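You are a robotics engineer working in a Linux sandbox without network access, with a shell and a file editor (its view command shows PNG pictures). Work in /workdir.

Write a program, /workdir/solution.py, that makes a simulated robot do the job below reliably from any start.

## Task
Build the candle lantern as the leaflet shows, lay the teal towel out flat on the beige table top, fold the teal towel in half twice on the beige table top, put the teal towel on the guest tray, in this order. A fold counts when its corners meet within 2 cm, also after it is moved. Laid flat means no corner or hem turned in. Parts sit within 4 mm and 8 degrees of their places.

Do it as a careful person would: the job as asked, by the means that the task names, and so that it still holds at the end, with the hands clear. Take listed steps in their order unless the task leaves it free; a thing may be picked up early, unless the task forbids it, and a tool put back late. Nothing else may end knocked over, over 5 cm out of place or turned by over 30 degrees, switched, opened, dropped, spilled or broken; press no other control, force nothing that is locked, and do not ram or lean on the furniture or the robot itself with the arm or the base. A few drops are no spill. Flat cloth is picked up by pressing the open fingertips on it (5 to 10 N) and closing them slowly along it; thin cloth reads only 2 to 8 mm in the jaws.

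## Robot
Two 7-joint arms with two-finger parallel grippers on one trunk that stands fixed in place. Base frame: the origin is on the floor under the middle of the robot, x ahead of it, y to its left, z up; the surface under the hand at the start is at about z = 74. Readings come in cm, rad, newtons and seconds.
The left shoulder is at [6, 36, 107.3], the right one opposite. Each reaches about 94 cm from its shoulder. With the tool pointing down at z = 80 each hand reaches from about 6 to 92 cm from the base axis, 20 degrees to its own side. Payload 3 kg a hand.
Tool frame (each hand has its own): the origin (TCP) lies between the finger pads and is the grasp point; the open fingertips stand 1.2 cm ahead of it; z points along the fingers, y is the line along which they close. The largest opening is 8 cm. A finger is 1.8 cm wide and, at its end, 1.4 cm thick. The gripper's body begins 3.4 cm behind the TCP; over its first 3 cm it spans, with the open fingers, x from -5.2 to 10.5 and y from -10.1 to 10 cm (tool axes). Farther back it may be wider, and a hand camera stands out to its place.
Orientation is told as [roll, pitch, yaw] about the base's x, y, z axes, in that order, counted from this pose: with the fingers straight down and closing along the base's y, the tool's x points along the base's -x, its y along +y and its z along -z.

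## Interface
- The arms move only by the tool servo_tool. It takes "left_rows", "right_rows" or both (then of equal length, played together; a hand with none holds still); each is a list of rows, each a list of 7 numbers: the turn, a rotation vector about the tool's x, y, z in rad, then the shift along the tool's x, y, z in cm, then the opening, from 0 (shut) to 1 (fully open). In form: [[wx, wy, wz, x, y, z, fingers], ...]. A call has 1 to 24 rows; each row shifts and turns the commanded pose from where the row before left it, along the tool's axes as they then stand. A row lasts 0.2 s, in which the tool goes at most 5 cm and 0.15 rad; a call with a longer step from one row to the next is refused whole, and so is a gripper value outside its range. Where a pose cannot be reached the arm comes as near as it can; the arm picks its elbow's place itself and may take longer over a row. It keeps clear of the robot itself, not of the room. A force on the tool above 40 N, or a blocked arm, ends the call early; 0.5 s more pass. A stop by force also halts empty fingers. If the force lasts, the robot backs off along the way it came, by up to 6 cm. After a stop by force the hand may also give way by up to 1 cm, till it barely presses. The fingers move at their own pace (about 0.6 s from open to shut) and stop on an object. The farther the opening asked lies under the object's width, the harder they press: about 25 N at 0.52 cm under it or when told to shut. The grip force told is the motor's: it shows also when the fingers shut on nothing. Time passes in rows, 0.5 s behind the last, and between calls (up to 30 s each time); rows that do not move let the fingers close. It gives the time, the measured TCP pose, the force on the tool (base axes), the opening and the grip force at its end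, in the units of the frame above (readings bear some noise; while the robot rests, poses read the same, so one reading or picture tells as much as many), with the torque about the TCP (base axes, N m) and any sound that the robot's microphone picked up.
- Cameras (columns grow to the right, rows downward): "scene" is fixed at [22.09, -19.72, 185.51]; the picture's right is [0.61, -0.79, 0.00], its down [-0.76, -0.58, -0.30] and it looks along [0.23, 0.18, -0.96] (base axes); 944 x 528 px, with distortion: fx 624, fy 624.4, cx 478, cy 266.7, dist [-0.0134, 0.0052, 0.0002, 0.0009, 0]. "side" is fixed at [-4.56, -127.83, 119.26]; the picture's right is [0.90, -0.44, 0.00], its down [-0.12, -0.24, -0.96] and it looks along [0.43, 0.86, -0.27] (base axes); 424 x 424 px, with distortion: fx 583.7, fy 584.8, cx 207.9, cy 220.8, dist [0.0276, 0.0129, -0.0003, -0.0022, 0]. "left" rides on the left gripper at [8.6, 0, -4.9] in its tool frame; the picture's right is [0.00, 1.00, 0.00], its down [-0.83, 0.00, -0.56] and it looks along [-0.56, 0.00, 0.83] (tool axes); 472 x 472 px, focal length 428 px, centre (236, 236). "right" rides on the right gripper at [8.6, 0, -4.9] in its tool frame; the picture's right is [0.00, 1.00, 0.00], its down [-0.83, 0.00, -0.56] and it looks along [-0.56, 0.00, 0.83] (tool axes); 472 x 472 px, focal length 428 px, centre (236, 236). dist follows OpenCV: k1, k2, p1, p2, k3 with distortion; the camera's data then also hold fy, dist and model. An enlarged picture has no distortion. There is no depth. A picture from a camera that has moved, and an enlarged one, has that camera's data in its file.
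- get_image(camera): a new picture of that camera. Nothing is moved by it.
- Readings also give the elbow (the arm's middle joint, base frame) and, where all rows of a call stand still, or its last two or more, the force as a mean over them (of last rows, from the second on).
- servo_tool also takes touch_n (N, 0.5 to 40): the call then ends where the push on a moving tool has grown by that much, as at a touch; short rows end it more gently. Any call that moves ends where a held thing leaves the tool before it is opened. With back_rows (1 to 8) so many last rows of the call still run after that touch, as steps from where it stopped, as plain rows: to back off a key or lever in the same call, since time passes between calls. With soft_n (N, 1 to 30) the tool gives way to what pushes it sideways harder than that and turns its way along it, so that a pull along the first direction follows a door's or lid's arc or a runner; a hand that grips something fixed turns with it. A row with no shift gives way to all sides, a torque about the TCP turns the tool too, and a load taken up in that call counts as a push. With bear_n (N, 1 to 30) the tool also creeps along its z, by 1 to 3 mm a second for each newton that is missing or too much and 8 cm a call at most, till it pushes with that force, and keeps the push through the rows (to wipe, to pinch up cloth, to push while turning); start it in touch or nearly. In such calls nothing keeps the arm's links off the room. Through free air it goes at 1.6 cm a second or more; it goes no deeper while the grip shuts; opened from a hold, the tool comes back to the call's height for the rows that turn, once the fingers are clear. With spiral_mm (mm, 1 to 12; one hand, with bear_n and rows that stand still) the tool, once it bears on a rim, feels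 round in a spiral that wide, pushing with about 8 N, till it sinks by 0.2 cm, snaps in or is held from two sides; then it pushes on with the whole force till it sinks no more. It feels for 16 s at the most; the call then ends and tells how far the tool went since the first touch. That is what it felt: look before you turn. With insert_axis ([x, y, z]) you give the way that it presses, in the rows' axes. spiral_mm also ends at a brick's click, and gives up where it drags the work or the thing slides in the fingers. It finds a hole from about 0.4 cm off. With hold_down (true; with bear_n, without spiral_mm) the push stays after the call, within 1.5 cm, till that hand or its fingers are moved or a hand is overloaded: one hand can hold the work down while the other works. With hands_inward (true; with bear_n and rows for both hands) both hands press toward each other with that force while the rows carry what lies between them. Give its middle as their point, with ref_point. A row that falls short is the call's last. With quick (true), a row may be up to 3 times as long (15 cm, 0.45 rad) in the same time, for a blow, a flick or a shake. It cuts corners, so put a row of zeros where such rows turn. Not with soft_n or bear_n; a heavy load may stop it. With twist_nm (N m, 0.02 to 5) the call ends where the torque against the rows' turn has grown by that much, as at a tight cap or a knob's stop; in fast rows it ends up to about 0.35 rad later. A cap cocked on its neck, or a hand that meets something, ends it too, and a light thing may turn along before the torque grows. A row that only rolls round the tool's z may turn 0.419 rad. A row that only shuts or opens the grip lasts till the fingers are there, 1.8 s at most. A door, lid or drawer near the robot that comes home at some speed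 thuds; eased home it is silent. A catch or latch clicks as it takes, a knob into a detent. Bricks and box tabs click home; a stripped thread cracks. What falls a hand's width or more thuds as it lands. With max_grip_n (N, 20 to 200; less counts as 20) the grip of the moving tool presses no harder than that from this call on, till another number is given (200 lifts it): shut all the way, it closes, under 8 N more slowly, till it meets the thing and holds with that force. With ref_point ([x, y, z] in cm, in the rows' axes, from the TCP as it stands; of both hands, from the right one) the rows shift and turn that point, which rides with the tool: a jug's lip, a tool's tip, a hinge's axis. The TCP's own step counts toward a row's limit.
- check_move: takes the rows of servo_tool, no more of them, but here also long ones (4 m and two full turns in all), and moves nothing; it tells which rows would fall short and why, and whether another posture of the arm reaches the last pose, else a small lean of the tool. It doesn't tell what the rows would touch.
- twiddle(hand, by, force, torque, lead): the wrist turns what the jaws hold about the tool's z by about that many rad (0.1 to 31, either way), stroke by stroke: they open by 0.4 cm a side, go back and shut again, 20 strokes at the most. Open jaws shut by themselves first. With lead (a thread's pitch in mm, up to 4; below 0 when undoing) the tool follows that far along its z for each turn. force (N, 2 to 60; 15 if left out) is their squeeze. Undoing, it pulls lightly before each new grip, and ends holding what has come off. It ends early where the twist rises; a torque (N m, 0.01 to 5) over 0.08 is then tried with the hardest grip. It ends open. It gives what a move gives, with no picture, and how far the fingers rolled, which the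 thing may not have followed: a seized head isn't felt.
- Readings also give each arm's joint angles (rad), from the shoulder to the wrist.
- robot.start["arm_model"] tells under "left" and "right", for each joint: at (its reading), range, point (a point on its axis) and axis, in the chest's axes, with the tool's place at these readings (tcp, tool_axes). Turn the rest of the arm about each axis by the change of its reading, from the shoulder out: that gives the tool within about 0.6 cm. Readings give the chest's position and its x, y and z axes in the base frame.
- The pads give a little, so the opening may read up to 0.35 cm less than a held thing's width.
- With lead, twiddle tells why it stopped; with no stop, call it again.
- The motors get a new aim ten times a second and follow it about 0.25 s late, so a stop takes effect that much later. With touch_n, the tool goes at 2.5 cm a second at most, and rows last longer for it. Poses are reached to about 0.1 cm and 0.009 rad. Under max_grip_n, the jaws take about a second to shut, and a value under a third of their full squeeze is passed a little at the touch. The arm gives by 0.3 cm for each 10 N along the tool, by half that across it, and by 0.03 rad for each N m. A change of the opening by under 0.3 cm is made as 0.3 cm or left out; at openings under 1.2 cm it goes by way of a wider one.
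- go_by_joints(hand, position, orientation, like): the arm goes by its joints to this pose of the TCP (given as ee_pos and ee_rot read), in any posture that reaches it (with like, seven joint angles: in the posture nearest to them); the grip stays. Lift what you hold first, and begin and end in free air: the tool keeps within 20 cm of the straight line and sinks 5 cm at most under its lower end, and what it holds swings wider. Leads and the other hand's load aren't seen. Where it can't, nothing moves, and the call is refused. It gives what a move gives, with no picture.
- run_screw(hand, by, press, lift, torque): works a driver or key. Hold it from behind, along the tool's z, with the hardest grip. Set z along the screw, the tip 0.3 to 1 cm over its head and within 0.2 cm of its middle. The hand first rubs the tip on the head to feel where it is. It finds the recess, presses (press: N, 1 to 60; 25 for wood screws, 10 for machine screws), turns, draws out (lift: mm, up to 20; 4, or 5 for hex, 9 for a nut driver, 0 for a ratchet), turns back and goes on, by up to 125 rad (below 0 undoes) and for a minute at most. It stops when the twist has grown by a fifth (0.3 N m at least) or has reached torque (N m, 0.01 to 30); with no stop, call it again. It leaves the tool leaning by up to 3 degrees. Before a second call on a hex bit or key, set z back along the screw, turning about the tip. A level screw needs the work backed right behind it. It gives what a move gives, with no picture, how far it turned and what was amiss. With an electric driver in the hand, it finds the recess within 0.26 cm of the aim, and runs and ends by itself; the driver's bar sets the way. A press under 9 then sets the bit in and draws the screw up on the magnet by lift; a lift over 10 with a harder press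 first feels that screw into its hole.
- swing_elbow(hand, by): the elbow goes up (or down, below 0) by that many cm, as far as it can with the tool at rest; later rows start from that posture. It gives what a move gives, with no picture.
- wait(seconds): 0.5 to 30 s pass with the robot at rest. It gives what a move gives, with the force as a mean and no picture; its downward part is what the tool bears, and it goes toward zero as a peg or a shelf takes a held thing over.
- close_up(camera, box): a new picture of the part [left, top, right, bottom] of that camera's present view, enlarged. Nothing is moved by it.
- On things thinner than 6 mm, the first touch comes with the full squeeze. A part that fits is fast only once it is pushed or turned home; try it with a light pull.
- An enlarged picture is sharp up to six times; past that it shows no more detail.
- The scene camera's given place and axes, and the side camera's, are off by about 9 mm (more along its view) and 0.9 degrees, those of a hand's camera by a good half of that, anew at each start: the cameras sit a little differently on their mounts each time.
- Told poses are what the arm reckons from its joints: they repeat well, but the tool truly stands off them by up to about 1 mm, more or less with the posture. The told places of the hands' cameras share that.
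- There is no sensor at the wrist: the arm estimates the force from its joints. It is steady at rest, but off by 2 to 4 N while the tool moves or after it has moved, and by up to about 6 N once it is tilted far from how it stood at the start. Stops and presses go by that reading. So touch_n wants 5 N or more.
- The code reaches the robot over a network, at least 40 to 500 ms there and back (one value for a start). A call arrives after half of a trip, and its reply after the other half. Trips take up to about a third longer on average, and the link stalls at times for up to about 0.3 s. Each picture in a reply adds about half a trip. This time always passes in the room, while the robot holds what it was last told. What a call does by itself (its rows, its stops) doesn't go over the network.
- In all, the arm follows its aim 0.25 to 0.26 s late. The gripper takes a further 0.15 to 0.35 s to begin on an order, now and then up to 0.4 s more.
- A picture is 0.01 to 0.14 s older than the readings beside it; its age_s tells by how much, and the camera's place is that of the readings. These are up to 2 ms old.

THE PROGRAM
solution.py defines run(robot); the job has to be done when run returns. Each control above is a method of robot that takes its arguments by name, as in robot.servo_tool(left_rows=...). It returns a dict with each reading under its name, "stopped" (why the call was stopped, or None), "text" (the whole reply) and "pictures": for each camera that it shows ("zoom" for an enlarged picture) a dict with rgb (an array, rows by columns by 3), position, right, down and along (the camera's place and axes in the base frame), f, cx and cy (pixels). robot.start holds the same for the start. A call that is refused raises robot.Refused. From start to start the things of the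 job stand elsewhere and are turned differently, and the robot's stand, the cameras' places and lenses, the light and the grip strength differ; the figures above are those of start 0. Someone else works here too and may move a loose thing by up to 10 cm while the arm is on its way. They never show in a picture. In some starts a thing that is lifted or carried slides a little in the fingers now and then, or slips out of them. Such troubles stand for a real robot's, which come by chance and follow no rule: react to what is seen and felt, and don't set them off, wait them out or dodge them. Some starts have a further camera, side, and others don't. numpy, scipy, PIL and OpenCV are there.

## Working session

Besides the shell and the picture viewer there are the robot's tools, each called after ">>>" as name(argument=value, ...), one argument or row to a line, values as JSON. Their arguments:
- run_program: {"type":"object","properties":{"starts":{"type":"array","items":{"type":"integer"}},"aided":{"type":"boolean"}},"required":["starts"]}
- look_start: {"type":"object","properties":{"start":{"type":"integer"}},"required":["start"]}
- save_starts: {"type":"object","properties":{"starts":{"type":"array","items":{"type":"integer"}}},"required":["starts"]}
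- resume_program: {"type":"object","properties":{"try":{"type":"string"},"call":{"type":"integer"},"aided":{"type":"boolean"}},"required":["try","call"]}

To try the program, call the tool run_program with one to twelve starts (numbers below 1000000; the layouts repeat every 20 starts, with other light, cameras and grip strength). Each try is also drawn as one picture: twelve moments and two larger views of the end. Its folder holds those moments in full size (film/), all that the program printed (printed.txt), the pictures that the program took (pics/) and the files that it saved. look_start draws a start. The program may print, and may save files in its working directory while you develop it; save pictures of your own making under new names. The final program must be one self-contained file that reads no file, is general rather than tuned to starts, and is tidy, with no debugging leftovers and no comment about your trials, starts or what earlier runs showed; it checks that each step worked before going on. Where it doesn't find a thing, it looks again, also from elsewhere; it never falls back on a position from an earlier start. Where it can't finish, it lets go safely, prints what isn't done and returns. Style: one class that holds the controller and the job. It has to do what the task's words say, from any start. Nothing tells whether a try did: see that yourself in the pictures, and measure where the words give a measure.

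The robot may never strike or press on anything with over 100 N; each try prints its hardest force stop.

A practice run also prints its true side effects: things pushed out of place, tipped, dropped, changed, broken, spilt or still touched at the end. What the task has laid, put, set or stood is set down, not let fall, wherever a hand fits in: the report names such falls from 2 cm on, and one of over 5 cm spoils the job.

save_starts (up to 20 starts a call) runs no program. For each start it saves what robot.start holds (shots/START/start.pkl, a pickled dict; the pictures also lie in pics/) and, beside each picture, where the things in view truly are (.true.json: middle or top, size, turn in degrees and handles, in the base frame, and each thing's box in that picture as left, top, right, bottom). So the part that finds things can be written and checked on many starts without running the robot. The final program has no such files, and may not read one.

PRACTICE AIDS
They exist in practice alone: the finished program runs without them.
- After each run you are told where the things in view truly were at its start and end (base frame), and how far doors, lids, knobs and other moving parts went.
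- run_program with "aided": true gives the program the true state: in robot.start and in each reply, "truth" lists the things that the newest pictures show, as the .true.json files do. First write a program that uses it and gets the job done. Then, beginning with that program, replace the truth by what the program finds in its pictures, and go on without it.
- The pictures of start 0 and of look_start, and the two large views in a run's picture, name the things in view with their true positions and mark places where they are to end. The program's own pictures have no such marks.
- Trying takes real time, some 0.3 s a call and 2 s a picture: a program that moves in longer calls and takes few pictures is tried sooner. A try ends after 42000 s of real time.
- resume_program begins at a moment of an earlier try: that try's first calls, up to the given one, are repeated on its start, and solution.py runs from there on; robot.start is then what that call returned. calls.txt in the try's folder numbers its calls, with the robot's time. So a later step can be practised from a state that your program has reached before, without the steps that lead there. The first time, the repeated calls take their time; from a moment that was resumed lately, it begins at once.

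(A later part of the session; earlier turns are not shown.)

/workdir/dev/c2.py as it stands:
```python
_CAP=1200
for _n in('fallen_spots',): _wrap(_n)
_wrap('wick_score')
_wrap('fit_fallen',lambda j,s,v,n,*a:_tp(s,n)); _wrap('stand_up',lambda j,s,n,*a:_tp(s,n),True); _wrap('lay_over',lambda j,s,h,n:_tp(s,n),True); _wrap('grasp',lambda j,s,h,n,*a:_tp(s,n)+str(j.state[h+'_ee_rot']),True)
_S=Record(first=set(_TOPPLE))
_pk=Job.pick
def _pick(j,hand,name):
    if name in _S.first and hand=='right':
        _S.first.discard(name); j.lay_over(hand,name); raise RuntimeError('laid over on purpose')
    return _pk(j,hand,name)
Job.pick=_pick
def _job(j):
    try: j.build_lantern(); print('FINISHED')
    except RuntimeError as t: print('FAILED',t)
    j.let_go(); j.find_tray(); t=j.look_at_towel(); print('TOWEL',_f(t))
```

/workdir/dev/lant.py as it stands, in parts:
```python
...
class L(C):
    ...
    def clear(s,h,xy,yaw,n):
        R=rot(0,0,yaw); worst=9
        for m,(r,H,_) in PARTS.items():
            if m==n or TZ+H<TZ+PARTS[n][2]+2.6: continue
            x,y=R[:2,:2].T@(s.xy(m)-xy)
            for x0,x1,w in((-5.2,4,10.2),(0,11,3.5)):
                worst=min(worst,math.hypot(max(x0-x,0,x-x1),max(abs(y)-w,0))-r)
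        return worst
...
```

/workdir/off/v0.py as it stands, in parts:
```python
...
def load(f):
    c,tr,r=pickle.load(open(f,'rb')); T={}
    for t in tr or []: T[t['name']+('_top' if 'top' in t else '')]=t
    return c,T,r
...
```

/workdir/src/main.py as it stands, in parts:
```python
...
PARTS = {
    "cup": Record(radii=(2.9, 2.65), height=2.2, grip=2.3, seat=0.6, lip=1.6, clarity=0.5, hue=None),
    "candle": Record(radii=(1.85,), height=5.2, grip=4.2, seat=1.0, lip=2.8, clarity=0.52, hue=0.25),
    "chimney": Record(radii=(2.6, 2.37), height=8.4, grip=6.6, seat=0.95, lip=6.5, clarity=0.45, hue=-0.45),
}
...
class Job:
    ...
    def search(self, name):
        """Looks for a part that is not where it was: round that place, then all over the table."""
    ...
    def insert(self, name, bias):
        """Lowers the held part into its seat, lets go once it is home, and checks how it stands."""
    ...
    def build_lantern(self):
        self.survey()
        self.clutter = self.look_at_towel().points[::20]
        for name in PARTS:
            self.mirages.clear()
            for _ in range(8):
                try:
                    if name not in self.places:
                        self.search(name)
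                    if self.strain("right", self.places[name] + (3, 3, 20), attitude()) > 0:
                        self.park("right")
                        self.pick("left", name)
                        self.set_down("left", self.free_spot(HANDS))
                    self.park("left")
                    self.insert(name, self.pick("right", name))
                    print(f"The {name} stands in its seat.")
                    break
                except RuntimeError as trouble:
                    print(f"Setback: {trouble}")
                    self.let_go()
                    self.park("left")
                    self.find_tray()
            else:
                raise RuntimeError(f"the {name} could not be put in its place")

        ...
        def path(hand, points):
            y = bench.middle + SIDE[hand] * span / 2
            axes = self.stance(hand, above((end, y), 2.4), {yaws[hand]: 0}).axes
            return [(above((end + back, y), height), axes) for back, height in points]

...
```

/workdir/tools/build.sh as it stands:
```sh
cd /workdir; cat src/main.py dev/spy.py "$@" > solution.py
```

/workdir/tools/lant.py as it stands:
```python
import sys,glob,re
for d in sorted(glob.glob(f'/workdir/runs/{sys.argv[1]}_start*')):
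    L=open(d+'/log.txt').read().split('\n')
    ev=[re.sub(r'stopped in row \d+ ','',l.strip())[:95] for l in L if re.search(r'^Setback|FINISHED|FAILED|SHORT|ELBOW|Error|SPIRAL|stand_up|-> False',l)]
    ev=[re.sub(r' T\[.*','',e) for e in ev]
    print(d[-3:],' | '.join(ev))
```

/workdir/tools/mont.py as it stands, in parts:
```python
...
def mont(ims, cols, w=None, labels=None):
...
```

```bash
cd /workdir && grep -E "CASE|ROOM|no cand|setup|!!" runs/066_start*/log.txt | cut -c1-200; grep -B6 -A8 '!!' runs/066_start818/log.txt | cut -c1-260
```

```text
runs/066_start810/log.txt:CASE 3
runs/066_start810/log.txt:   !! #80 stopped in row 11 (right hand): the held thing left the tool; the commanded pose is now the measured one
runs/066_start810/log.txt:   !! #174 stopped in row 2 (right hand): it sank and bears again, or is held from two sides; the commanded pose is now t
runs/066_start811/log.txt:CASE 0
runs/066_start811/log.txt:ROOM -1.2302485837683277
runs/066_start812/log.txt:CASE 3
runs/066_start813/log.txt:CASE 1
runs/066_start813/log.txt:ROOM 0.6388999538452562
runs/066_start814/log.txt:CASE 2
runs/066_start814/log.txt:ROOM -1.2302485837683277
runs/066_start815/log.txt:CASE 0
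runs/066_start815/log.txt:ROOM -1.2302485837683277
runs/066_start815/log.txt:   !! #108 stopped in row 2 (right hand): it sank and bears again, or is held from two sides; the commanded pose is now t
runs/066_start816/log.txt:CASE 2
runs/066_start816/log.txt:ROOM -1.2302485837683277
runs/066_start816/log.txt:   !! #147 stopped in row 2 (right hand): it sank and bears again, or is held from two sides; the commanded pose is now t
runs/066_start817/log.txt:CASE 0
runs/066_start817/log.txt:ROOM -1.2302485837683277
runs/066_start818/log.txt:CASE 0
runs/066_start818/log.txt:ROOM -1.2302485837683277
runs/066_start818/log.txt:   !! #81 stopped in row 2 (right hand): the force on the tool passed its limit at 40 N (the readings are from after the
runs/066_start819/log.txt:CASE 3
112s #69  sight_ring right -> ([45.71 13.83 76.20] v25) 
118s #73  grasp right cup -> None T[45.7, 13.9, 75.1] tilt 0 yaw 26.0[0.005, 0.002, 0.0] | R[45.7 13.8 76.2] g5.72 f[-0 -0 2]
118s #74  foot_offset v27 cup -> -0.19 
120s #75 pick right cup -> -0.22 T[45.7, 13.8, 83.2] tilt 0 yaw 26.0 | R[45.7 13.8 84.3] g5.72 f[-1 1 -2]
125s #78  sight_ring right -> ([73.93 -48.63 75.55] v28) 
125s #78  foot_offset v28 cup -> -0.17 
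   !! #81 stopped in row 2 (right hand): the force on the tool passed its limit at 40 N (the readings are from after the
   SPIRAL from [73.99 -48.59 77.29] by [0.09 0.03 -0.43]
135s #85   sight_ring right -> ([73.98 -48.71 76.80] v29) 
135s #85  seated cup -> True 
135s #85 insert cup -0.2 -> None T[74.0, -48.6, 75.7] tilt 0 yaw 26.0T[60.4, -48.5, 75.1] tilt 0 yaw -90.0 | R[76.3 -48.5 89.8] g8.01 f[-1 1 1]
The cup stands in its seat.
137s #86  make_room left candle -> None {'candle': array([76.9, 13.9, 74. ]), 'chimney': array([57.4,  7.5, 74. ])} | 
141s #88  sight_ring left -> ([77.30 13.98 79.20] v30) 
143s #90  wick_score v31 -> 0.08 
```

```bash
cd /workdir && ls runs/066_start811 | head -70 | tr '\n' ' '; cat tools/mont.py; sed -n 1,60p lab/rp.py
```

```text
arm.txt calls.txt film film.png log.txt p001_find_tray_r.pkl p002_survey_l.pkl p003_part_views_l.pkl p004_part_views_l.pkl p005_part_views_l.pkl p006_part_views_l.pkl p007_survey_r.pkl p008_survey_r.pkl p009_survey_r.pkl p010_survey_r.pkl p011_survey_r.pkl p012_survey_r.pkl p013_find_tray_r.pkl p014_survey_l.pkl p015_survey_l.pkl p016_survey_l.pkl p017_survey_l.pkl p018_look_at_towel_r.pkl p019_sight_ring_l.pkl p020_sight_ring_l.pkl p021_pick_l.pkl p022_look_at_towel_r.pkl p023_sight_ring_l.pkl p024_pick_l.pkl p025_find_tray_r.pkl p026_sight_ring_l.pkl p027_pick_l.pkl p028_sight_ring_r.pkl p029_pick_r.pkl p030_pick_r.pkl p031_sight_ring_r.pkl p032_sight_ring_r.pkl p033_sight_ring_l.pkl p034_pick_l.pkl p035_find_tray_r.pkl p036_search_l.pkl p037_search_l.pkl p038_search_l.pkl p039_sight_ring_l.pkl p040_pick_l.pkl p041_find_tray_r.pkl p042_search_l.pkl p043_search_l.pkl p044_search_l.pkl p045_sight_ring_l.pkl p046_find_tray_r.pkl p047_search_l.pkl p048_search_l.pkl p049_search_l.pkl p050_stand_up_l.pkl p051_stand_up_l.pkl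 p052_stand_up_l.pkl p053_search_l.pkl p054_search_l.pkl p055_search_l.pkl p056_search_l.pkl p057_search_l.pkl p058_search_l.pkl p059_stand_up_l.pkl p060_stand_up_l.pkl p061_stand_up_l.pkl p062_search_r.pkl p063_search_r.pkl p064_search_r.pkl p065_search_r.pkl import sys, cv2, numpy as np
def mont(ims, cols, w=None, labels=None):
    h0,w0=ims[0].shape[:2]
    if w is None: w=w0
    h=int(h0*w/w0)
    out=[]
    for i,im in enumerate(ims):
        s=min(w/im.shape[1],h/im.shape[0])
        r=cv2.resize(im,(int(im.shape[1]*s),int(im.shape[0]*s)),interpolation=cv2.INTER_AREA if s<1 else cv2.INTER_CUBIC)
        c=np.zeros((h,w,3),np.uint8); c[:r.shape[0],:r.shape[1]]=r
        if labels: cv2.putText(c,str(labels[i]),(4,16),cv2.FONT_HERSHEY_SIMPLEX,0.5,(0,0,255),2)
        out.append(c)
    while len(out)%cols: out.append(np.zeros((h,w,3),np.uint8))
    return np.vstack([np.hstack(out[i:i+cols]) for i in range(0,len(out),cols)])
if __name__=='__main__':
    o,cols,w=sys.argv[1],int(sys.argv[2]),int(sys.argv[3]); fs=sys.argv[4:]
    cv2.imwrite(o,mont([cv2.imread(f) for f in fs],cols,w,[f.split('/')[-1][:-4] if 'shots' not in f else f.split('/')[1] for f in fs]))
import sys,json,pickle,numpy as np,cv2
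sys.path.insert(0,'/workdir/src')
from main import *
from PIL import Image
class R: pass
def job():
    r=R(); r.start=pickle.load(open('/workdir/shots/0/start.pkl','rb')); return Job(r)
def view(j,f):
    d=json.load(open(f+'.json')); hand=f.split('_')[-1]
    p={k:(np.array(v) if isinstance(v,list) else v) for k,v in d.items()}
    p['rgb']=np.array(Image.open(f+'.png').convert('RGB'))
    j.robot.get_image=lambda camera:{'pictures':{camera:p}}
    return j.look(hand)
```

```bash
cd /workdir && cat > /tmp/s.py <<'EOF'
import sys,glob,pickle,cv2,numpy as np
sys.path.insert(0,'tools')
from mont import mont
d=sys.argv[1]; ns=[int(a) for a in sys.argv[2:]]
ims=[cv2.cvtColor(pickle.load(open(glob.glob(f'{d}/p{n:03d}_*')[0],'rb'))[0]['rgb'],cv2.COLOR_RGB2BGR) for n in ns]
cv2.imwrite('/tmp/m.png',mont(ims,4,380,ns))
EOF
python3 /tmp/s.py runs/066_start811 21 23 24 33 34 36 37 40; grep -h "pick .* RAISED\|make_room" runs/066_start81[458]/log.txt | cut -c1-220
```

```text
64s #39  make_room left chimney -> None {'cup': array([53.5, 28.3, 74. ]), 'candle': array([70.6, 33.1, 74. ]), 'chimney': array([69.1, 23.2, 74. ])} | 
104s #59    make_room left chimney -> None {'cup': array([53.5, 28.3, 74. ]), 'candle': array([70.6, 33.1, 74. ]), 'chimney': array([59.83712389, 26.45585771, 74.        ])} | 
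128s #71  make_room left cup -> None {'cup': array([53.5, 28.3, 74. ]), 'candle': array([70.6, 33.1, 74. ]), 'chimney': array([59.6       , 12.89841461, 74.        ])} | L[59.5 12.8 92.7] g8.01 f[-0 2 -4]
156s #84  make_room right cup -> None {'candle': array([70.6, 33.1, 74. ]), 'chimney': array([59.6       , 12.89841461, 74.        ]), 'cup': array([57.6       , -1.10158539, 74.        ])} | 
190s #104  make_room left candle -> None {'candle': array([70.6, 33.1, 74. ]), 'chimney': array([59.6       , 12.89841461, 74.        ])} | 
221s #120  make_room right candle -> None {'chimney': array([59.6       , 12.89841461, 74.        ]), 'candle': array([69.6       ,  2.89841461, 74.        ])} | 
227s #124 pick right candle -> RAISED the candle is no longer where it was T[64.0, 8.2, 76.7] tilt 0 yaw 117.0 | R[69.7 2.7 82.2] g8.01 f[0 2 0]
241s #133    make_room right chimney -> None {'chimney': array([59.6       , 12.89841461, 74.        ]), 'candle': array([63.7,  7.6, 74. ])} | 
266s #146  make_room right candle -> None {'candle': array([63.7,  7.6, 74. ]), 'chimney': array([59.6       , -5.20000076, 74.        ])} | R[59.5 -5.2 92.6] g8.01 f[2 -0 -1]
296s #165  make_room right chimney -> None {'chimney': array([59.6       , -5.20000076, 74.        ])} | R[81.4 -48.7 93.2] g8.01 f[1 1 -0]
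62s #39  make_room left chimney -> None {'cup': array([52.6, 32.2, 74. ]), 'candle': array([58.9, 40.3, 74. ]), 'chimney': array([72.1, 33.1, 74. ])} | 
93s #55    make_room left chimney -> None {'cup': array([52.6, 32.2, 74. ]), 'candle': array([58.9, 40.3, 74. ]), 'chimney': array([58.93712389, 30.35585771, 74.        ])} | 
116s #67  make_room left cup -> None {'cup': array([52.6, 32.2, 74. ]), 'candle': array([58.9, 40.3, 74. ]), 'chimney': array([53.4       , 14.70000076, 74.        ])} | L[53.3 14.8 92.7] g7.99 f[-1 0 0]
119s #71 pick left cup -> RAISED the cup is no longer where it was T[47.8, 40.5, 75.1] tilt 0 yaw 35.0 | L[52.7 32.5 79.2] g7.99 f[-0 0 1]
130s #81  make_room left cup -> None {'candle': array([58.9, 40.3, 74. ]), 'chimney': array([53.4       , 14.70000076, 74.        ]), 'cup': array([47.8, 40.6, 74. ])} | 
156s #94  make_room right cup -> None {'candle': array([58.9, 40.3, 74. ]), 'chimney': array([53.4       , 14.70000076, 74.        ]), 'cup': array([65.4       , 16.70000076, 74.        ])} | 
186s #113  make_room left candle -> None {'candle': array([58.9, 40.3, 74. ]), 'chimney': array([53.4       , 14.70000076, 74.        ])} | 
212s #126  make_room right candle -> None {'chimney': array([53.4       , 14.70000076, 74.        ]), 'candle': array([65.4       , 16.70000076, 74.        ])} | 
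239s #143  make_room right chimney -> None {'chimney': array([53.4       , 14.70000076, 74.        ])} | R[76.6 -33.2 93.1] g7.99 f[1 -2 0]
59s #39  make_room left chimney -> None {'cup': array([45.4, 14.2, 74. ]), 'candle': array([76.9, 13.9, 74. ]), 'chimney': array([67.9, 30.7, 74. ])} | 
88s #54    make_room right chimney -> None {'cup': array([45.4, 14.2, 74. ]), 'candle': array([76.9, 13.9, 74. ]), 'chimney': array([51.73712389, 12.35585771, 74.        ])} | 
111s #67  make_room right cup -> None {'cup': array([45.4, 14.2, 74. ]), 'candle': array([76.9, 13.9, 74. ]), 'chimney': array([57.4,  7.5, 74. ])} | R[57.3 7.5 92.6] g8.01 f[-1 1 0]
137s #86  make_room left candle -> None {'candle': array([76.9, 13.9, 74. ]), 'chimney': array([57.4,  7.5, 74. ])} | 
166s #99  make_room right candle -> None {'chimney': array([57.4,  7.5, 74. ]), 'candle': array([61.4, 19.5, 74. ])} | 
172s #103 pick right candle -> RAISED the candle is no longer where it was T[66.9, 13.7, 76.7] tilt 0 yaw 33.0 | R[61.8 19.4 82.3] g8.01 f[-1 0 1]
186s #113  make_room left candle -> None {'chimney': array([57.4,  7.5, 74. ]), 'candle': array([67., 13., 74.])} | 
212s #126  make_room right candle -> None {'chimney': array([57.4,  7.5, 74. ]), 'candle': array([59.4       , 21.30000305, 74.        ])} | 
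239s #143  make_room right chimney -> None {'chimney': array([57.4,  7.5, 74. ])} | R[76.5 -48.8 93.2] g7.96 f[0 1 1]
```

View /tmp/m.png

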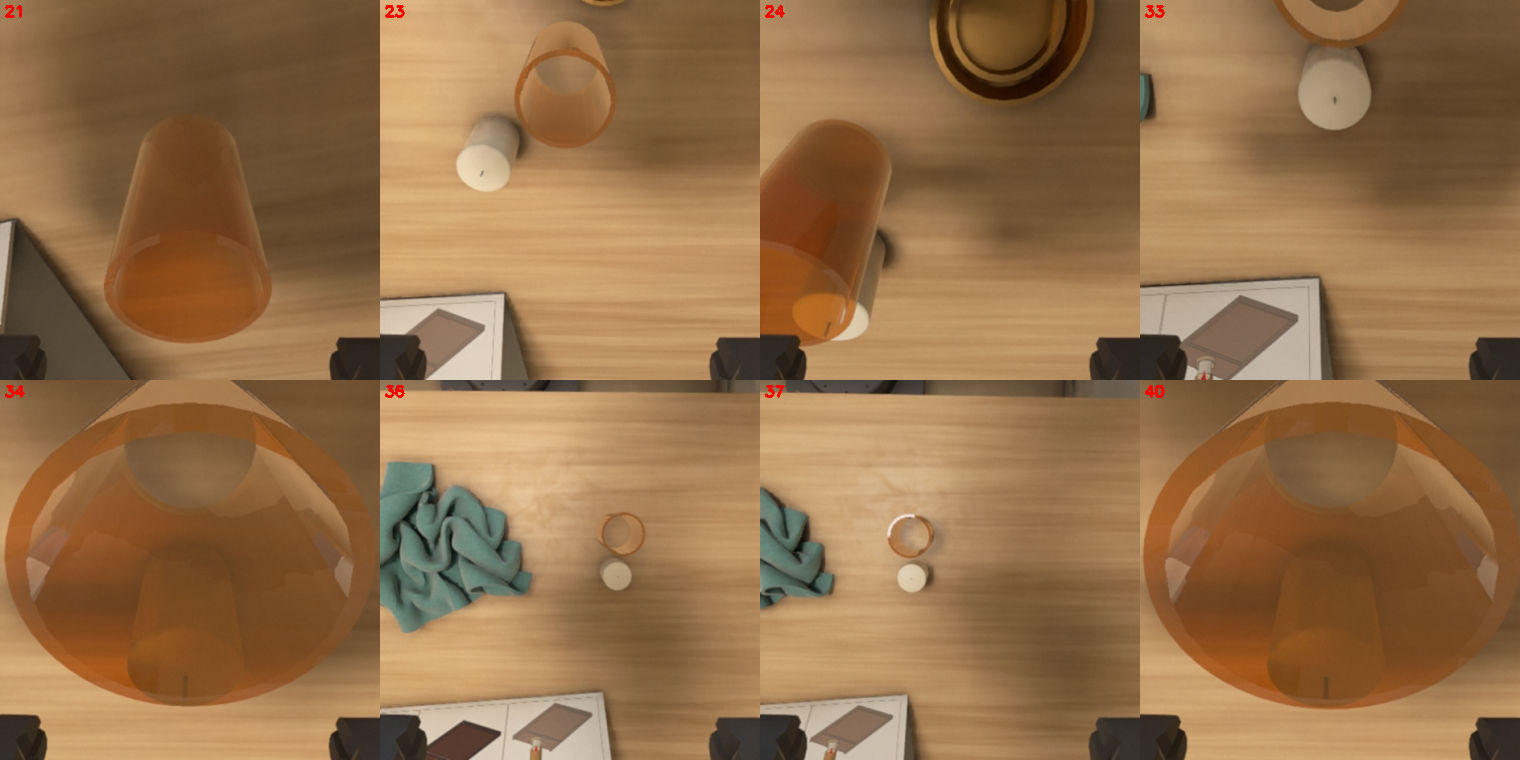

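```bash
cd /workdir && python3 - <<'EOF'
p='src/main.py'; s=open(p).read()
old='''        for name in PARTS:
            self.mirages.clear()
            for _ in range(8):
                try:
                    if name not in self.places:
                        self.search(name)
'''
new='''        for done, name in enumerate(PARTS):
            self.mirages.clear()
            for _ in range(8):
                try:
                    for loose in list(PARTS)[done:]:
                        if loose not in self.places and (loose == name or loose in self.last_seen):
                            self.search(loose)
'''
assert old in s
open(p,'w').write(s.replace(old,new))
EOF
echo "_TOPPLE=[]" > /tmp/t.py; sh tools/build.sh /tmp/t.py dev/c2.py dev/c3.py; python3 -c "import ast;ast.parse(open('solution.py').read())"
```

```text
(no output)
```

>>> run_program(
  starts=[811,831,835],
  aided=true,
)

```text
start 811: the program ran to its end; ended at 267 s after 157 calls; force stops 0; side effects: none; picture: runs/067_start811/film.png
truly, at the start (base frame, cm): brass candle cup middle [45.2, 34.3, 75.1], turned 75.0 degrees; votive candle middle [57.8, 26.4, 76.7], turned -149.0 degrees; amber glass chimney middle [74.9, 35.7, 78.2], turned -176.0 degrees; teal towel middle [54.7, 2.2, 76.1], its own corners [[48.8, 5.8, 74.3], [58.1, 14.7, 74.6], [61.9, -9.7, 74.3], [43.1, 1.2, 74.8]], 28% lying open; beige table top top [68.4, 1.0, 74.0], turned -90.0 degrees; guest tray top [51.9, -33.5, 74.6], turned -90.0 degrees; guest tray middle [55.4, -33.5, 75.1], turned -90.0 degrees; leaflet middle [87.9, 5.2, 87.3], turned -85.0 degrees
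truly, at the end (base frame, cm): brass candle cup middle [69.0, -33.4, 75.7], turned 75.0 degrees; votive candle middle [69.0, -33.3, 77.7], turned -137.0 degrees; amber glass chimney middle [69.0, -33.2, 79.2], turned -165.0 degrees; teal towel middle [54.7, 2.2, 76.1], its own corners [[48.8, 5.8, 74.3], [58.1, 14.7, 74.6], [61.9, -9.7, 74.3], [43.1, 1.2, 74.8]], 28% lying open; beige table top top [68.4, 1.0, 74.0], turned -90.0 degrees; guest tray top [51.9, -33.5, 74.6], turned -90.0 degrees

start 831: the program ran to its end; ended at 300 s after 193 calls; force stops 0; side effects: none; picture: runs/067_start831/film.png
truly, at the start (base frame, cm): brass candle cup middle [45.1, 34.3, 75.1], turned 75.0 degrees; votive candle middle [57.8, 26.4, 76.7], turned -149.0 degrees; amber glass chimney middle [74.9, 35.8, 78.2], turned -176.0 degrees; teal towel middle [54.7, 2.2, 76.1], its own corners [[48.8, 5.8, 74.3], [58.1, 14.7, 74.6], [61.9, -9.6, 74.3], [43.1, 1.2, 74.8]], 28% lying open; beige table top top [68.4, 1.0, 74.0], turned -90.0 degrees; guest tray top [51.9, -33.5, 74.6], turned -90.0 degrees; guest tray middle [55.4, -33.5, 75.1], turned -90.0 degrees; leaflet middle [87.9, 5.2, 87.3], turned -85.0 degrees
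truly, at the end (base frame, cm): brass candle cup middle [68.9, -33.6, 75.7], turned 75.0 degrees; votive candle middle [68.9, -33.7, 77.7], turned -150.0 degrees; amber glass chimney middle [68.9, -33.6, 79.2], turned -165.0 degrees; teal towel middle [54.7, 2.2, 76.1], its own corners [[48.8, 5.8, 74.3], [58.1, 14.7, 74.6], [61.9, -9.6, 74.3], [43.1, 1.2, 74.8]], 28% lying open; beige table top top [68.4, 1.0, 74.0], turned -90.0 degrees; guest tray top [51.9, -33.5, 74.6], turned -90.0 degrees

start 835: the program ran to its end; ended at 239 s after 151 calls; force stops 0; side effects: none; picture: runs/067_start835/film.png
truly, at the start (base frame, cm): brass candle cup middle [52.6, 32.7, 75.1], turned 36.0 degrees; votive candle middle [59.1, 41.0, 76.7], turned 94.0 degrees; amber glass chimney middle [72.5, 33.5, 78.2], turned -124.0 degrees; teal towel middle [56.8, -3.9, 75.9], its own corners [[50.5, -0.8, 74.3], [60.2, 9.0, 75.1], [65.2, -15.9, 74.3], [43.7, -15.6, 74.3]], 33% lying open; beige table top top [73.4, 1.0, 74.0], turned -90.0 degrees; guest tray top [56.9, -33.5, 74.6], turned -90.0 degrees; guest tray middle [60.4, -33.5, 75.1], turned -90.0 degrees; leaflet middle [91.1, -2.4, 87.3], turned -96.0 degrees
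truly, at the end (base frame, cm): brass candle cup middle [74.0, -33.3, 75.7], turned 24.0 degrees; votive candle middle [74.0, -33.2, 77.7], turned 128.0 degrees; amber glass chimney middle [73.9, -33.3, 79.2], turned -123.0 degrees; teal towel middle [56.8, -3.9, 75.9], its own corners [[50.5, -0.8, 74.3], [60.2, 9.0, 75.1], [65.2, -15.9, 74.3], [43.7, -15.6, 74.3]], 33% lying open; beige table top top [73.4, 1.0, 74.0], turned -90.0 degrees; guest tray top [56.9, -33.4, 74.6], turned -90.0 degrees
```

```bash
cd /workdir && python3 tools/lant.py 067; cp src/main.py src/main_v15.py && cp src/main.py solution.py && timeout 500 python3 tools/mock.py 2 2>&1 | tail -3; cmp src/main.py solution.py && awk 'length>120' solution.py | wc -l
```

```text
811 SPIRAL from [69.14 -33.21 80.03] by [-0.10 -0.15 -0.79] | FINISHED
831 Setback: (left hand): the held thing left the tool; the commanded pose is now the measured one | Setback: (left hand): the held thing left the tool; the commanded pose is now the measured one | FINISHED
835 FINISHED
The folded towel's corners meet within 0.9 cm.
The folded towel's corners meet within 0.9 cm.
Done: the lantern is built and the folded towel lies on the tray.
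0
```

>>> run_program(
  starts=[580,581,582,583,584,585,586,587,588,589,590,591],
)

```text
start 580: the program ran to its end; ended at 1604 s after 615 calls; force stops 0; side effects: none; picture: runs/068_start580/film.png
truly, at the start (base frame, cm): brass candle cup middle [47.4, 36.3, 75.1], turned 120.0 degrees; votive candle middle [33.4, 17.6, 76.7], turned 42.0 degrees; amber glass chimney middle [50.2, 21.9, 78.2], turned -113.0 degrees; teal towel middle [50.0, -12.5, 76.1], its own corners [[43.2, -10.2, 74.3], [52.0, 0.4, 75.0], [60.7, -22.1, 74.3], [38.8, -16.4, 75.2]], 27% lying open; beige table top top [63.4, -14.0, 74.0], turned -90.0 degrees; guest tray top [46.9, -48.5, 74.6], turned -90.0 degrees; guest tray middle [50.4, -48.5, 75.1], turned -90.0 degrees; leaflet middle [84.0, 0.4, 87.3], turned -92.0 degrees
truly, at the end (base frame, cm): brass candle cup middle [63.8, -48.3, 75.7], turned -6.0 degrees; votive candle middle [63.8, -48.2, 77.7], turned 43.0 degrees; amber glass chimney middle [63.9, -48.3, 79.2], turned -112.0 degrees; teal towel middle [46.5, -48.3, 75.9], its own corners [[56.7, -41.0, 75.3], [56.4, -40.1, 75.7], [56.6, -41.0, 76.5], [55.9, -40.8, 74.9]], 26% lying open; beige table top top [63.4, -14.0, 74.0], turned -90.0 degrees; guest tray top [46.9, -48.4, 74.6], turned -90.0 degrees; guest tray middle [50.4, -48.4, 75.1], turned -90.0 degrees
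The cup stands in its seat.
The candle stands in its seat.
The chimney stands in its seat.
The towel lies flat, 44.8 by 30.0 cm.
Setback: the first fold is askew
Setback: the towel slipped out of the fingers
The towel lies flat, 44.7 by 30.6 cm.
Setback: the first fold is askew
The towel lies flat, 44.6 by 30.3 cm.
The folded towel's corners meet within 1.8 cm.
The folded towel's corners meet within 1.3 cm.
Done: the lantern is built and the folded towel lies on the tray.

start 581: the program ran to its end; ended at 772 s after 360 calls; force stops 0; side effects: none; picture: runs/068_start581/film.png
truly, at the start (base frame, cm): brass candle cup middle [36.4, 31.9, 75.1], turned 126.0 degrees; votive candle middle [48.8, 30.5, 76.7], turned -69.0 degrees; amber glass chimney middle [63.9, 37.5, 78.2], turned 77.0 degrees; teal towel middle [49.1, -7.9, 76.0], its own corners [[45.3, -1.7, 74.3], [59.5, 0.4, 74.8], [49.2, -21.9, 74.3], [38.0, -3.1, 75.2]], 29% lying open; beige table top top [63.4, -9.0, 74.0], turned -90.0 degrees; guest tray top [46.9, -43.5, 74.6], turned -90.0 degrees; leaflet middle [81.0, 9.8, 87.3], turned -75.0 degrees; guest tray middle [50.4, -43.5, 75.1], turned -90.0 degrees
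truly, at the end (base frame, cm): brass candle cup middle [64.0, -43.5, 75.7], turned 127.0 degrees; votive candle middle [64.1, -43.6, 77.7], turned -68.0 degrees; amber glass chimney middle [64.0, -43.5, 79.2], turned 76.0 degrees; teal towel middle [46.3, -43.2, 75.9], its own corners [[55.9, -34.4, 76.1], [56.0, -35.3, 75.4], [54.9, -35.5, 74.9], [55.9, -35.5, 76.9]], 26% lying open; beige table top top [63.4, -9.0, 74.0], turned -90.0 degrees; guest tray top [46.9, -43.5, 74.6], turned -90.0 degrees; guest tray middle [50.4, -43.5, 75.1], turned -90.0 degrees
The cup stands in its seat.
The candle stands in its seat.
The chimney stands in its seat.
Setback: the towel lies out of reach
The towel lies flat, 44.8 by 30.3 cm.
The folded towel's corners meet within 1.3 cm.
The folded towel's corners meet within 1.6 cm.
Done: the lantern is built and the folded towel lies on the tray.

start 582: the program ran to its end; ended at 1209 s after 516 calls; force stops 0; side effects: none; picture: runs/068_start582/film.png
truly, at the start (base frame, cm): brass candle cup middle [40.5, 36.3, 75.1], turned -168.0 degrees; votive candle middle [52.4, 40.1, 76.7], turned -110.0 degrees; amber glass chimney middle [54.3, 27.2, 78.2], turned 126.0 degrees; teal towel middle [45.5, -5.3, 76.0], its own corners [[39.1, -2.5, 74.3], [48.8, 7.4, 74.8], [53.6, -18.0, 74.3], [35.5, -8.2, 76.0]], 29% lying open; beige table top top [58.4, -4.0, 74.0], turned -90.0 degrees; guest tray top [41.9, -38.5, 74.6], turned -90.0 degrees; leaflet middle [75.9, 7.2, 87.3], turned -103.0 degrees; guest tray middle [45.4, -38.5, 75.1], turned -90.0 degrees
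truly, at the end (base frame, cm): brass candle cup middle [58.8, -38.5, 75.7], turned -168.0 degrees; votive candle middle [58.8, -38.4, 77.7], turned -66.0 degrees; amber glass chimney middle [58.9, -38.4, 79.2], turned 127.0 degrees; teal towel middle [41.3, -39.6, 75.9], its own corners [[52.4, -32.3, 76.4], [51.6, -32.6, 75.5], [50.6, -32.2, 74.9], [51.6, -32.9, 76.9]], 25% lying open; beige table top top [58.4, -4.0, 74.0], turned -90.0 degrees; guest tray top [41.8, -38.5, 74.6], turned -90.0 degrees; guest tray middle [45.3, -38.5, 75.1], turned -90.0 degrees
The cup stands in its seat.
The candle stands in its seat.
The chimney stands in its seat.
The towel lies flat, 44.8 by 30.3 cm.
The folded towel's corners meet within 1.6 cm.
The folded towel's corners meet within 1.5 cm.
Setback: the folded towel's upper layers overhang the lower ones
The towel lies flat, 44.9 by 30.3 cm.
The folded towel's corners meet within 1.7 cm.
The folded towel's corners meet within 1.1 cm.
Done: the lantern is built and the folded towel lies on the tray.

start 583: the program ran to its end; ended at 564 s after 293 calls; force stops 0; side effects: none; picture: runs/068_start583/film.png
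truly, at the start (base frame, cm): brass candle cup middle [50.6, 40.7, 75.1], turned 177.0 degrees; votive candle middle [66.5, 25.8, 76.7], turned 173.0 degrees; amber glass chimney middle [48.2, 25.6, 78.2], turned -119.0 degrees; teal towel middle [63.6, -11.4, 76.0], its own corners [[57.9, -7.9, 74.3], [67.7, 1.0, 74.7], [70.7, -23.5, 74.3], [51.0, -14.4, 74.6]], 28% lying open; beige table top top [73.4, -9.0, 74.0], turned -90.0 degrees; guest tray top [56.9, -43.5, 74.6], turned -90.0 degrees; guest tray middle [60.4, -43.5, 75.1], turned -90.0 degrees; leaflet middle [85.2, 2.9, 87.3], turned -91.0 degrees
truly, at the end (base frame, cm): brass candle cup middle [73.8, -43.6, 75.7], turned 144.0 degrees; votive candle middle [73.9, -43.6, 77.7], turned 174.0 degrees; amber glass chimney middle [73.9, -43.6, 79.2], turned -119.0 degrees; teal towel middle [56.8, -43.9, 75.8], its own corners [[67.3, -36.1, 76.3], [66.6, -36.4, 74.9], [65.7, -35.9, 74.9], [67.1, -37.1, 77.3]], 26% lying open; beige table top top [73.4, -9.0, 74.0], turned -90.0 degrees; guest tray top [56.8, -43.5, 74.6], turned -90.0 degrees; guest tray middle [60.4, -43.5, 75.1], turned -90.0 degrees
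The cup stands in its seat.
The candle stands in its seat.
The chimney stands in its seat.
The towel lies flat, 44.8 by 30.5 cm.
The folded towel's corners meet within 1.6 cm.
The folded towel's corners meet within 1.3 cm.
Done: the lantern is built and the folded towel lies on the tray.

start 584: the program ran to its end; ended at 688 s after 310 calls; force stops 0; side effects: none; picture: runs/068_start584/film.png
truly, at the start (base frame, cm): brass candle cup middle [37.8, 37.5, 75.1], turned -103.0 degrees; votive candle middle [43.5, 45.8, 76.7], turned -49.0 degrees; amber glass chimney middle [55.9, 36.1, 78.2], turned 3.0 degrees; teal towel middle [41.7, 2.3, 76.0], its own corners [[37.0, 6.9, 74.3], [49.7, 12.5, 74.7], [45.2, -13.3, 74.3], [30.0, 3.9, 74.8]], 29% lying open; beige table top top [58.4, 1.0, 74.0], turned -90.0 degrees; guest tray top [41.9, -33.5, 74.6], turned -90.0 degrees; guest tray middle [45.4, -33.5, 75.1], turned -90.0 degrees; leaflet middle [76.2, 13.8, 87.3], turned -96.0 degrees
truly, at the end (base frame, cm): brass candle cup middle [59.0, -33.6, 75.7], turned -150.0 degrees; votive candle middle [59.1, -33.6, 77.7], turned -49.0 degrees; amber glass chimney middle [58.9, -33.6, 79.2], turned 4.0 degrees; teal towel middle [42.1, -33.5, 75.9], its own corners [[51.2, -24.9, 75.9], [51.6, -25.3, 75.5], [51.5, -24.9, 74.9], [50.8, -25.5, 77.3]], 25% lying open; beige table top top [58.4, 1.0, 74.0], turned -90.0 degrees; guest tray top [41.9, -33.5, 74.6], turned -90.0 degrees; guest tray middle [45.4, -33.5, 75.1], turned -90.0 degrees
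The cup stands in its seat.
The candle stands in its seat.
The chimney stands in its seat.
The towel lies flat, 44.7 by 30.3 cm.
The folded towel's corners meet within 1.3 cm.
The folded towel's corners meet within 0.8 cm.
Done: the lantern is built and the folded towel lies on the tray.

start 585: the program ran to its end; ended at 643 s after 299 calls; force stops 0; side effects: none; picture: runs/068_start585/film.png
truly, at the start (base frame, cm): brass candle cup middle [53.2, 52.3, 75.1], turned 73.0 degrees; votive candle middle [55.9, 35.4, 76.7], turned -8.0 degrees; amber glass chimney middle [45.7, 32.8, 78.2], turned -49.0 degrees; teal towel middle [61.1, -0.5, 75.9], its own corners [[54.0, 1.8, 74.3], [62.8, 13.3, 75.3], [72.0, -10.6, 74.3], [52.0, -15.5, 74.3]], 33% lying open; beige table top top [73.4, -4.0, 74.0], turned -90.0 degrees; guest tray top [56.9, -38.5, 74.6], turned -90.0 degrees; guest tray middle [60.4, -38.5, 75.1], turned -90.0 degrees
truly, at the end (base frame, cm): brass candle cup middle [74.0, -38.6, 75.7], turned -15.0 degrees; votive candle middle [74.0, -38.7, 77.7], turned -66.0 degrees; amber glass chimney middle [73.8, -38.6, 79.2], turned -46.0 degrees; teal towel middle [56.8, -39.5, 75.9], its own corners [[67.2, -31.7, 76.4], [67.6, -32.6, 75.4], [66.8, -32.5, 74.9], [66.9, -32.5, 76.9]], 26% lying open; beige table top top [73.4, -4.0, 74.0], turned -90.0 degrees; guest tray top [56.9, -38.5, 74.6], turned -90.0 degrees; guest tray middle [60.4, -38.5, 75.1], turned -90.0 degrees
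Setback: stopped in row 7 (right hand): the held thing left the tool; the commanded pose is now the measured one
The cup stands in its seat.
Setback: the candle is no longer where it was
The candle stands in its seat.
The chimney stands in its seat.
The towel lies flat, 44.9 by 30.3 cm.
The folded towel's corners meet within 1.2 cm.
The folded towel's corners meet within 1.1 cm.
Done: the lantern is built and the folded towel lies on the tray.

start 586: the program ran to its end; ended at 889 s after 407 calls; force stops 0; side effects: none; picture: runs/068_start586/film.png
truly, at the start (base frame, cm): brass candle cup middle [65.6, 37.3, 75.1], turned 106.0 degrees; votive candle middle [69.2, 21.6, 76.7], turned 121.0 degrees; amber glass chimney middle [48.1, 29.2, 78.2], turned 104.0 degrees; teal towel middle [63.7, 0.0, 76.1], its own corners [[60.2, 6.1, 74.3], [74.1, 8.2, 75.3], [62.6, -13.5, 74.3], [52.6, 4.2, 74.4]], 27% lying open; beige table top top [73.4, -4.0, 74.0], turned -90.0 degrees; guest tray top [56.9, -38.5, 74.6], turned -90.0 degrees; guest tray middle [60.4, -38.5, 75.1], turned -90.0 degrees; leaflet middle [87.7, 13.2, 87.3], turned -79.0 degrees
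truly, at the end (base frame, cm): brass candle cup middle [74.0, -38.6, 75.7], turned 106.0 degrees; votive candle middle [74.0, -38.7, 77.7], turned 121.0 degrees; amber glass chimney middle [74.0, -38.7, 79.2], turned 104.0 degrees; teal towel middle [56.5, -37.6, 75.9], its own corners [[66.5, -30.3, 76.0], [66.4, -30.6, 75.5], [66.1, -30.9, 74.9], [66.3, -30.7, 76.6]], 26% lying open; beige table top top [73.4, -4.0, 74.0], turned -90.0 degrees; guest tray top [56.9, -38.5, 74.6], turned -90.0 degrees; guest tray middle [60.4, -38.5, 75.1], turned -90.0 degrees
The cup stands in its seat.
The candle stands in its seat.
Setback: the chimney is no longer where it was
The chimney stands in its seat.
The towel lies flat, 44.6 by 30.4 cm.
The folded towel's corners meet within 1.2 cm.
The folded towel's corners meet within 0.8 cm.
Done: the lantern is built and the folded towel lies on the tray.

start 587: the program ran to its end; ended at 677 s after 312 calls; force stops 0; side effects: none; picture: runs/068_start587/film.png
truly, at the start (base frame, cm): brass candle cup middle [59.7, 17.0, 75.1], turned -93.0 degrees; votive candle middle [41.6, 44.1, 76.7], turned 171.0 degrees; amber glass chimney middle [46.7, 36.1, 78.2], turned 180.0 degrees; teal towel middle [53.8, -9.6, 75.9], its own corners [[49.5, -3.7, 74.3], [62.4, 0.8, 76.3], [55.7, -24.0, 74.3], [37.8, -14.4, 74.3]], 31% lying open; beige table top top [68.4, -4.0, 74.0], turned -90.0 degrees; guest tray top [51.9, -38.5, 74.6], turned -90.0 degrees; guest tray middle [55.4, -38.5, 75.1], turned -90.0 degrees; leaflet middle [87.8, -5.0, 87.3], turned -91.0 degrees
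truly, at the end (base frame, cm): brass candle cup middle [69.0, -38.8, 75.7], turned -93.0 degrees; votive candle middle [69.0, -38.8, 77.7], turned -132.0 degrees; amber glass chimney middle [69.0, -38.9, 79.2], turned 179.0 degrees; teal towel middle [51.9, -37.6, 75.9], its own corners [[62.6, -30.7, 75.6], [62.6, -30.3, 76.4], [62.2, -31.1, 77.2], [62.3, -31.0, 74.9]], 25% lying open; beige table top top [68.4, -4.0, 74.0], turned -90.0 degrees; guest tray top [51.9, -38.6, 74.6], turned -90.0 degrees; guest tray middle [55.4, -38.6, 75.1], turned -90.0 degrees
The cup stands in its seat.
The candle stands in its seat.
The chimney stands in its seat.
The towel lies flat, 45.1 by 30.1 cm.
The folded towel's corners meet within 1.7 cm.
The folded towel's corners meet within 1.2 cm.
Done: the lantern is built and the folded towel lies on the tray.

start 588: the program ran to its end; ended at 730 s after 361 calls; force stops 0; side effects: none; picture: runs/068_start588/film.png
truly, at the start (base frame, cm): brass candle cup middle [31.5, 19.7, 75.1], turned 111.0 degrees; votive candle middle [56.5, 39.4, 76.7], turned -72.0 degrees; amber glass chimney middle [45.5, 51.8, 78.2], turned -46.0 degrees; teal towel middle [45.7, 2.8, 75.9], its own corners [[39.6, 6.0, 74.3], [48.4, 15.5, 74.8], [53.3, -9.6, 74.3], [33.1, -0.5, 75.0]], 29% lying open; beige table top top [58.4, 1.0, 74.0], turned -90.0 degrees; guest tray top [41.9, -33.5, 74.6], turned -90.0 degrees; guest tray middle [45.4, -33.5, 75.1], turned -90.0 degrees; leaflet middle [77.2, 6.5, 87.3], turned -101.0 degrees
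truly, at the end (base frame, cm): brass candle cup middle [58.8, -33.5, 75.7], turned 110.0 degrees; votive candle middle [58.8, -33.5, 77.7], turned -73.0 degrees; amber glass chimney middle [58.8, -33.6, 79.2], turned -45.0 degrees; teal towel middle [41.3, -34.7, 75.9], its own corners [[51.0, -26.2, 76.3], [51.3, -26.6, 75.5], [51.0, -26.9, 74.9], [50.6, -27.3, 77.4]], 25% lying open; beige table top top [58.4, 1.0, 74.0], turned -90.0 degrees; guest tray top [41.9, -33.5, 74.6], turned -90.0 degrees; guest tray middle [45.4, -33.5, 75.1], turned -90.0 degrees
The cup stands in its seat.
The candle stands in its seat.
Setback: the chimney is no longer where it was
The chimney stands in its seat.
The towel lies flat, 44.8 by 30.6 cm.
The folded towel's corners meet within 1.1 cm.
The folded towel's corners meet within 1.3 cm.
Done: the lantern is built and the folded towel lies on the tray.

start 589: the program ran to its end; ended at 756 s after 349 calls; force stops 0; side effects: none; picture: runs/068_start589/film.png
truly, at the start (base frame, cm): brass candle cup middle [56.5, 41.6, 75.1], turned 63.0 degrees; votive candle middle [57.9, 30.3, 76.7], turned 9.0 degrees; amber glass chimney middle [69.7, 27.4, 78.2], turned -159.0 degrees; teal towel middle [54.2, -8.4, 76.1], its own corners [[47.6, -5.0, 74.3], [57.6, 4.5, 75.0], [61.8, -19.8, 74.3], [43.4, -10.6, 75.7]], 29% lying open; beige table top top [68.4, -9.0, 74.0], turned -90.0 degrees; guest tray top [51.9, -43.5, 74.6], turned -90.0 degrees; guest tray middle [55.4, -43.5, 75.1], turned -90.0 degrees; leaflet middle [80.8, -1.4, 87.3], turned -92.0 degrees
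truly, at the end (base frame, cm): brass candle cup middle [69.1, -43.6, 75.7], turned 121.0 degrees; votive candle middle [69.1, -43.6, 77.7], turned 9.0 degrees; amber glass chimney middle [69.0, -43.6, 79.2], turned -159.0 degrees; teal towel middle [51.6, -42.7, 75.9], its own corners [[61.7, -35.0, 75.6], [62.3, -35.7, 75.5], [61.5, -35.7, 74.9], [61.4, -35.5, 77.0]], 26% lying open; beige table top top [68.4, -9.0, 74.0], turned -90.0 degrees; guest tray top [52.1, -43.7, 74.6], turned -89.0 degrees; guest tray middle [55.7, -43.7, 75.1], turned -89.0 degrees
The cup stands in its seat.
The candle stands in its seat.
The chimney stands in its seat.
The towel lies flat, 44.8 by 30.4 cm.
The folded towel's corners meet within 1.3 cm.
The folded towel's corners meet within 1.6 cm.
Done: the lantern is built and the folded towel lies on the tray.

start 590: the program ran to its end; ended at 1479 s after 576 calls; force stops 0; side effects: none; picture: runs/068_start590/film.png
truly, at the start (base frame, cm): brass candle cup middle [50.5, 28.9, 75.1], turned -127.0 degrees; votive candle middle [41.0, 12.2, 76.7], turned 88.0 degrees; amber glass chimney middle [61.8, 31.3, 78.2], turned 113.0 degrees; teal towel middle [63.0, -11.5, 76.0], its own corners [[57.1, -7.6, 74.3], [67.6, 0.5, 74.9], [69.2, -24.4, 74.3], [50.4, -13.1, 75.1]], 28% lying open; beige table top top [68.4, -14.0, 74.0], turned -90.0 degrees; guest tray top [51.9, -48.5, 74.6], turned -90.0 degrees; guest tray middle [55.4, -48.5, 75.1], turned -90.0 degrees; leaflet middle [84.4, -2.3, 87.3], turned -86.0 degrees
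truly, at the end (base frame, cm): brass candle cup middle [69.0, -48.4, 75.7], turned -127.0 degrees; votive candle middle [69.1, -48.4, 77.7], turned 87.0 degrees; amber glass chimney middle [68.9, -48.4, 79.2], turned 113.0 degrees; teal towel middle [51.1, -47.3, 75.9], its own corners [[61.4, -40.2, 77.0], [60.8, -40.2, 74.9], [61.2, -39.9, 75.5], [61.7, -39.3, 76.7]], 26% lying open; beige table top top [68.4, -14.0, 74.0], turned -90.0 degrees; guest tray top [51.9, -48.5, 74.6], turned -90.0 degrees; guest tray middle [55.4, -48.5, 75.1], turned -90.0 degrees
The cup stands in its seat.
The candle stands in its seat.
The chimney stands in its seat.
The towel lies flat, 44.6 by 30.5 cm.
Setback: the towel's corners lie 3.4 cm apart
The towel lies flat, 44.8 by 30.2 cm.
The folded towel's corners meet within 1.5 cm.
The folded towel's corners meet within 1.3 cm.
Done: the lantern is built and the folded towel lies on the tray.

start 591: the program ran to its end; ended at 870 s after 407 calls; force stops 0; side effects: none; picture: runs/068_start591/film.png
truly, at the start (base frame, cm): brass candle cup middle [45.1, 34.3, 75.1], turned 75.0 degrees; votive candle middle [57.8, 26.4, 76.7], turned -149.0 degrees; amber glass chimney middle [74.9, 35.8, 78.2], turned -176.0 degrees; teal towel middle [54.7, 2.2, 76.1], its own corners [[48.8, 5.8, 74.3], [58.1, 14.7, 74.6], [61.9, -9.6, 74.3], [43.1, 1.2, 74.8]], 28% lying open; beige table top top [68.4, 1.0, 74.0], turned -90.0 degrees; guest tray top [51.9, -33.5, 74.6], turned -90.0 degrees; guest tray middle [55.4, -33.5, 75.1], turned -90.0 degrees
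truly, at the end (base frame, cm): brass candle cup middle [68.8, -33.2, 75.7], turned 77.0 degrees; votive candle middle [68.8, -33.1, 77.7], turned -149.0 degrees; amber glass chimney middle [68.8, -33.2, 79.2], turned 174.0 degrees; teal towel middle [51.1, -33.5, 76.0], its own corners [[61.3, -25.2, 75.8], [61.5, -27.8, 75.5], [61.3, -26.7, 74.9], [61.6, -26.3, 77.1]], 26% lying open; beige table top top [68.4, 1.0, 74.0], turned -90.0 degrees; guest tray top [51.8, -33.1, 74.6], turned -91.0 degrees; guest tray middle [55.4, -33.1, 75.1], turned -91.0 degrees
The cup stands in its seat.
The candle stands in its seat.
Setback: the chimney is no longer where it was
Setback: stopped in row 9 (right hand): the held thing left the tool; the commanded pose is now the measured one
Setback: the chimney is no longer where it was
Setback: the chimney has slid in the fingers
The chimney stands in its seat.
The towel lies flat, 44.7 by 30.3 cm.
The folded towel's corners meet within 1.3 cm.
The folded towel's corners meet within 1.6 cm.
Done: the lantern is built and the folded towel lies on the tray.
```

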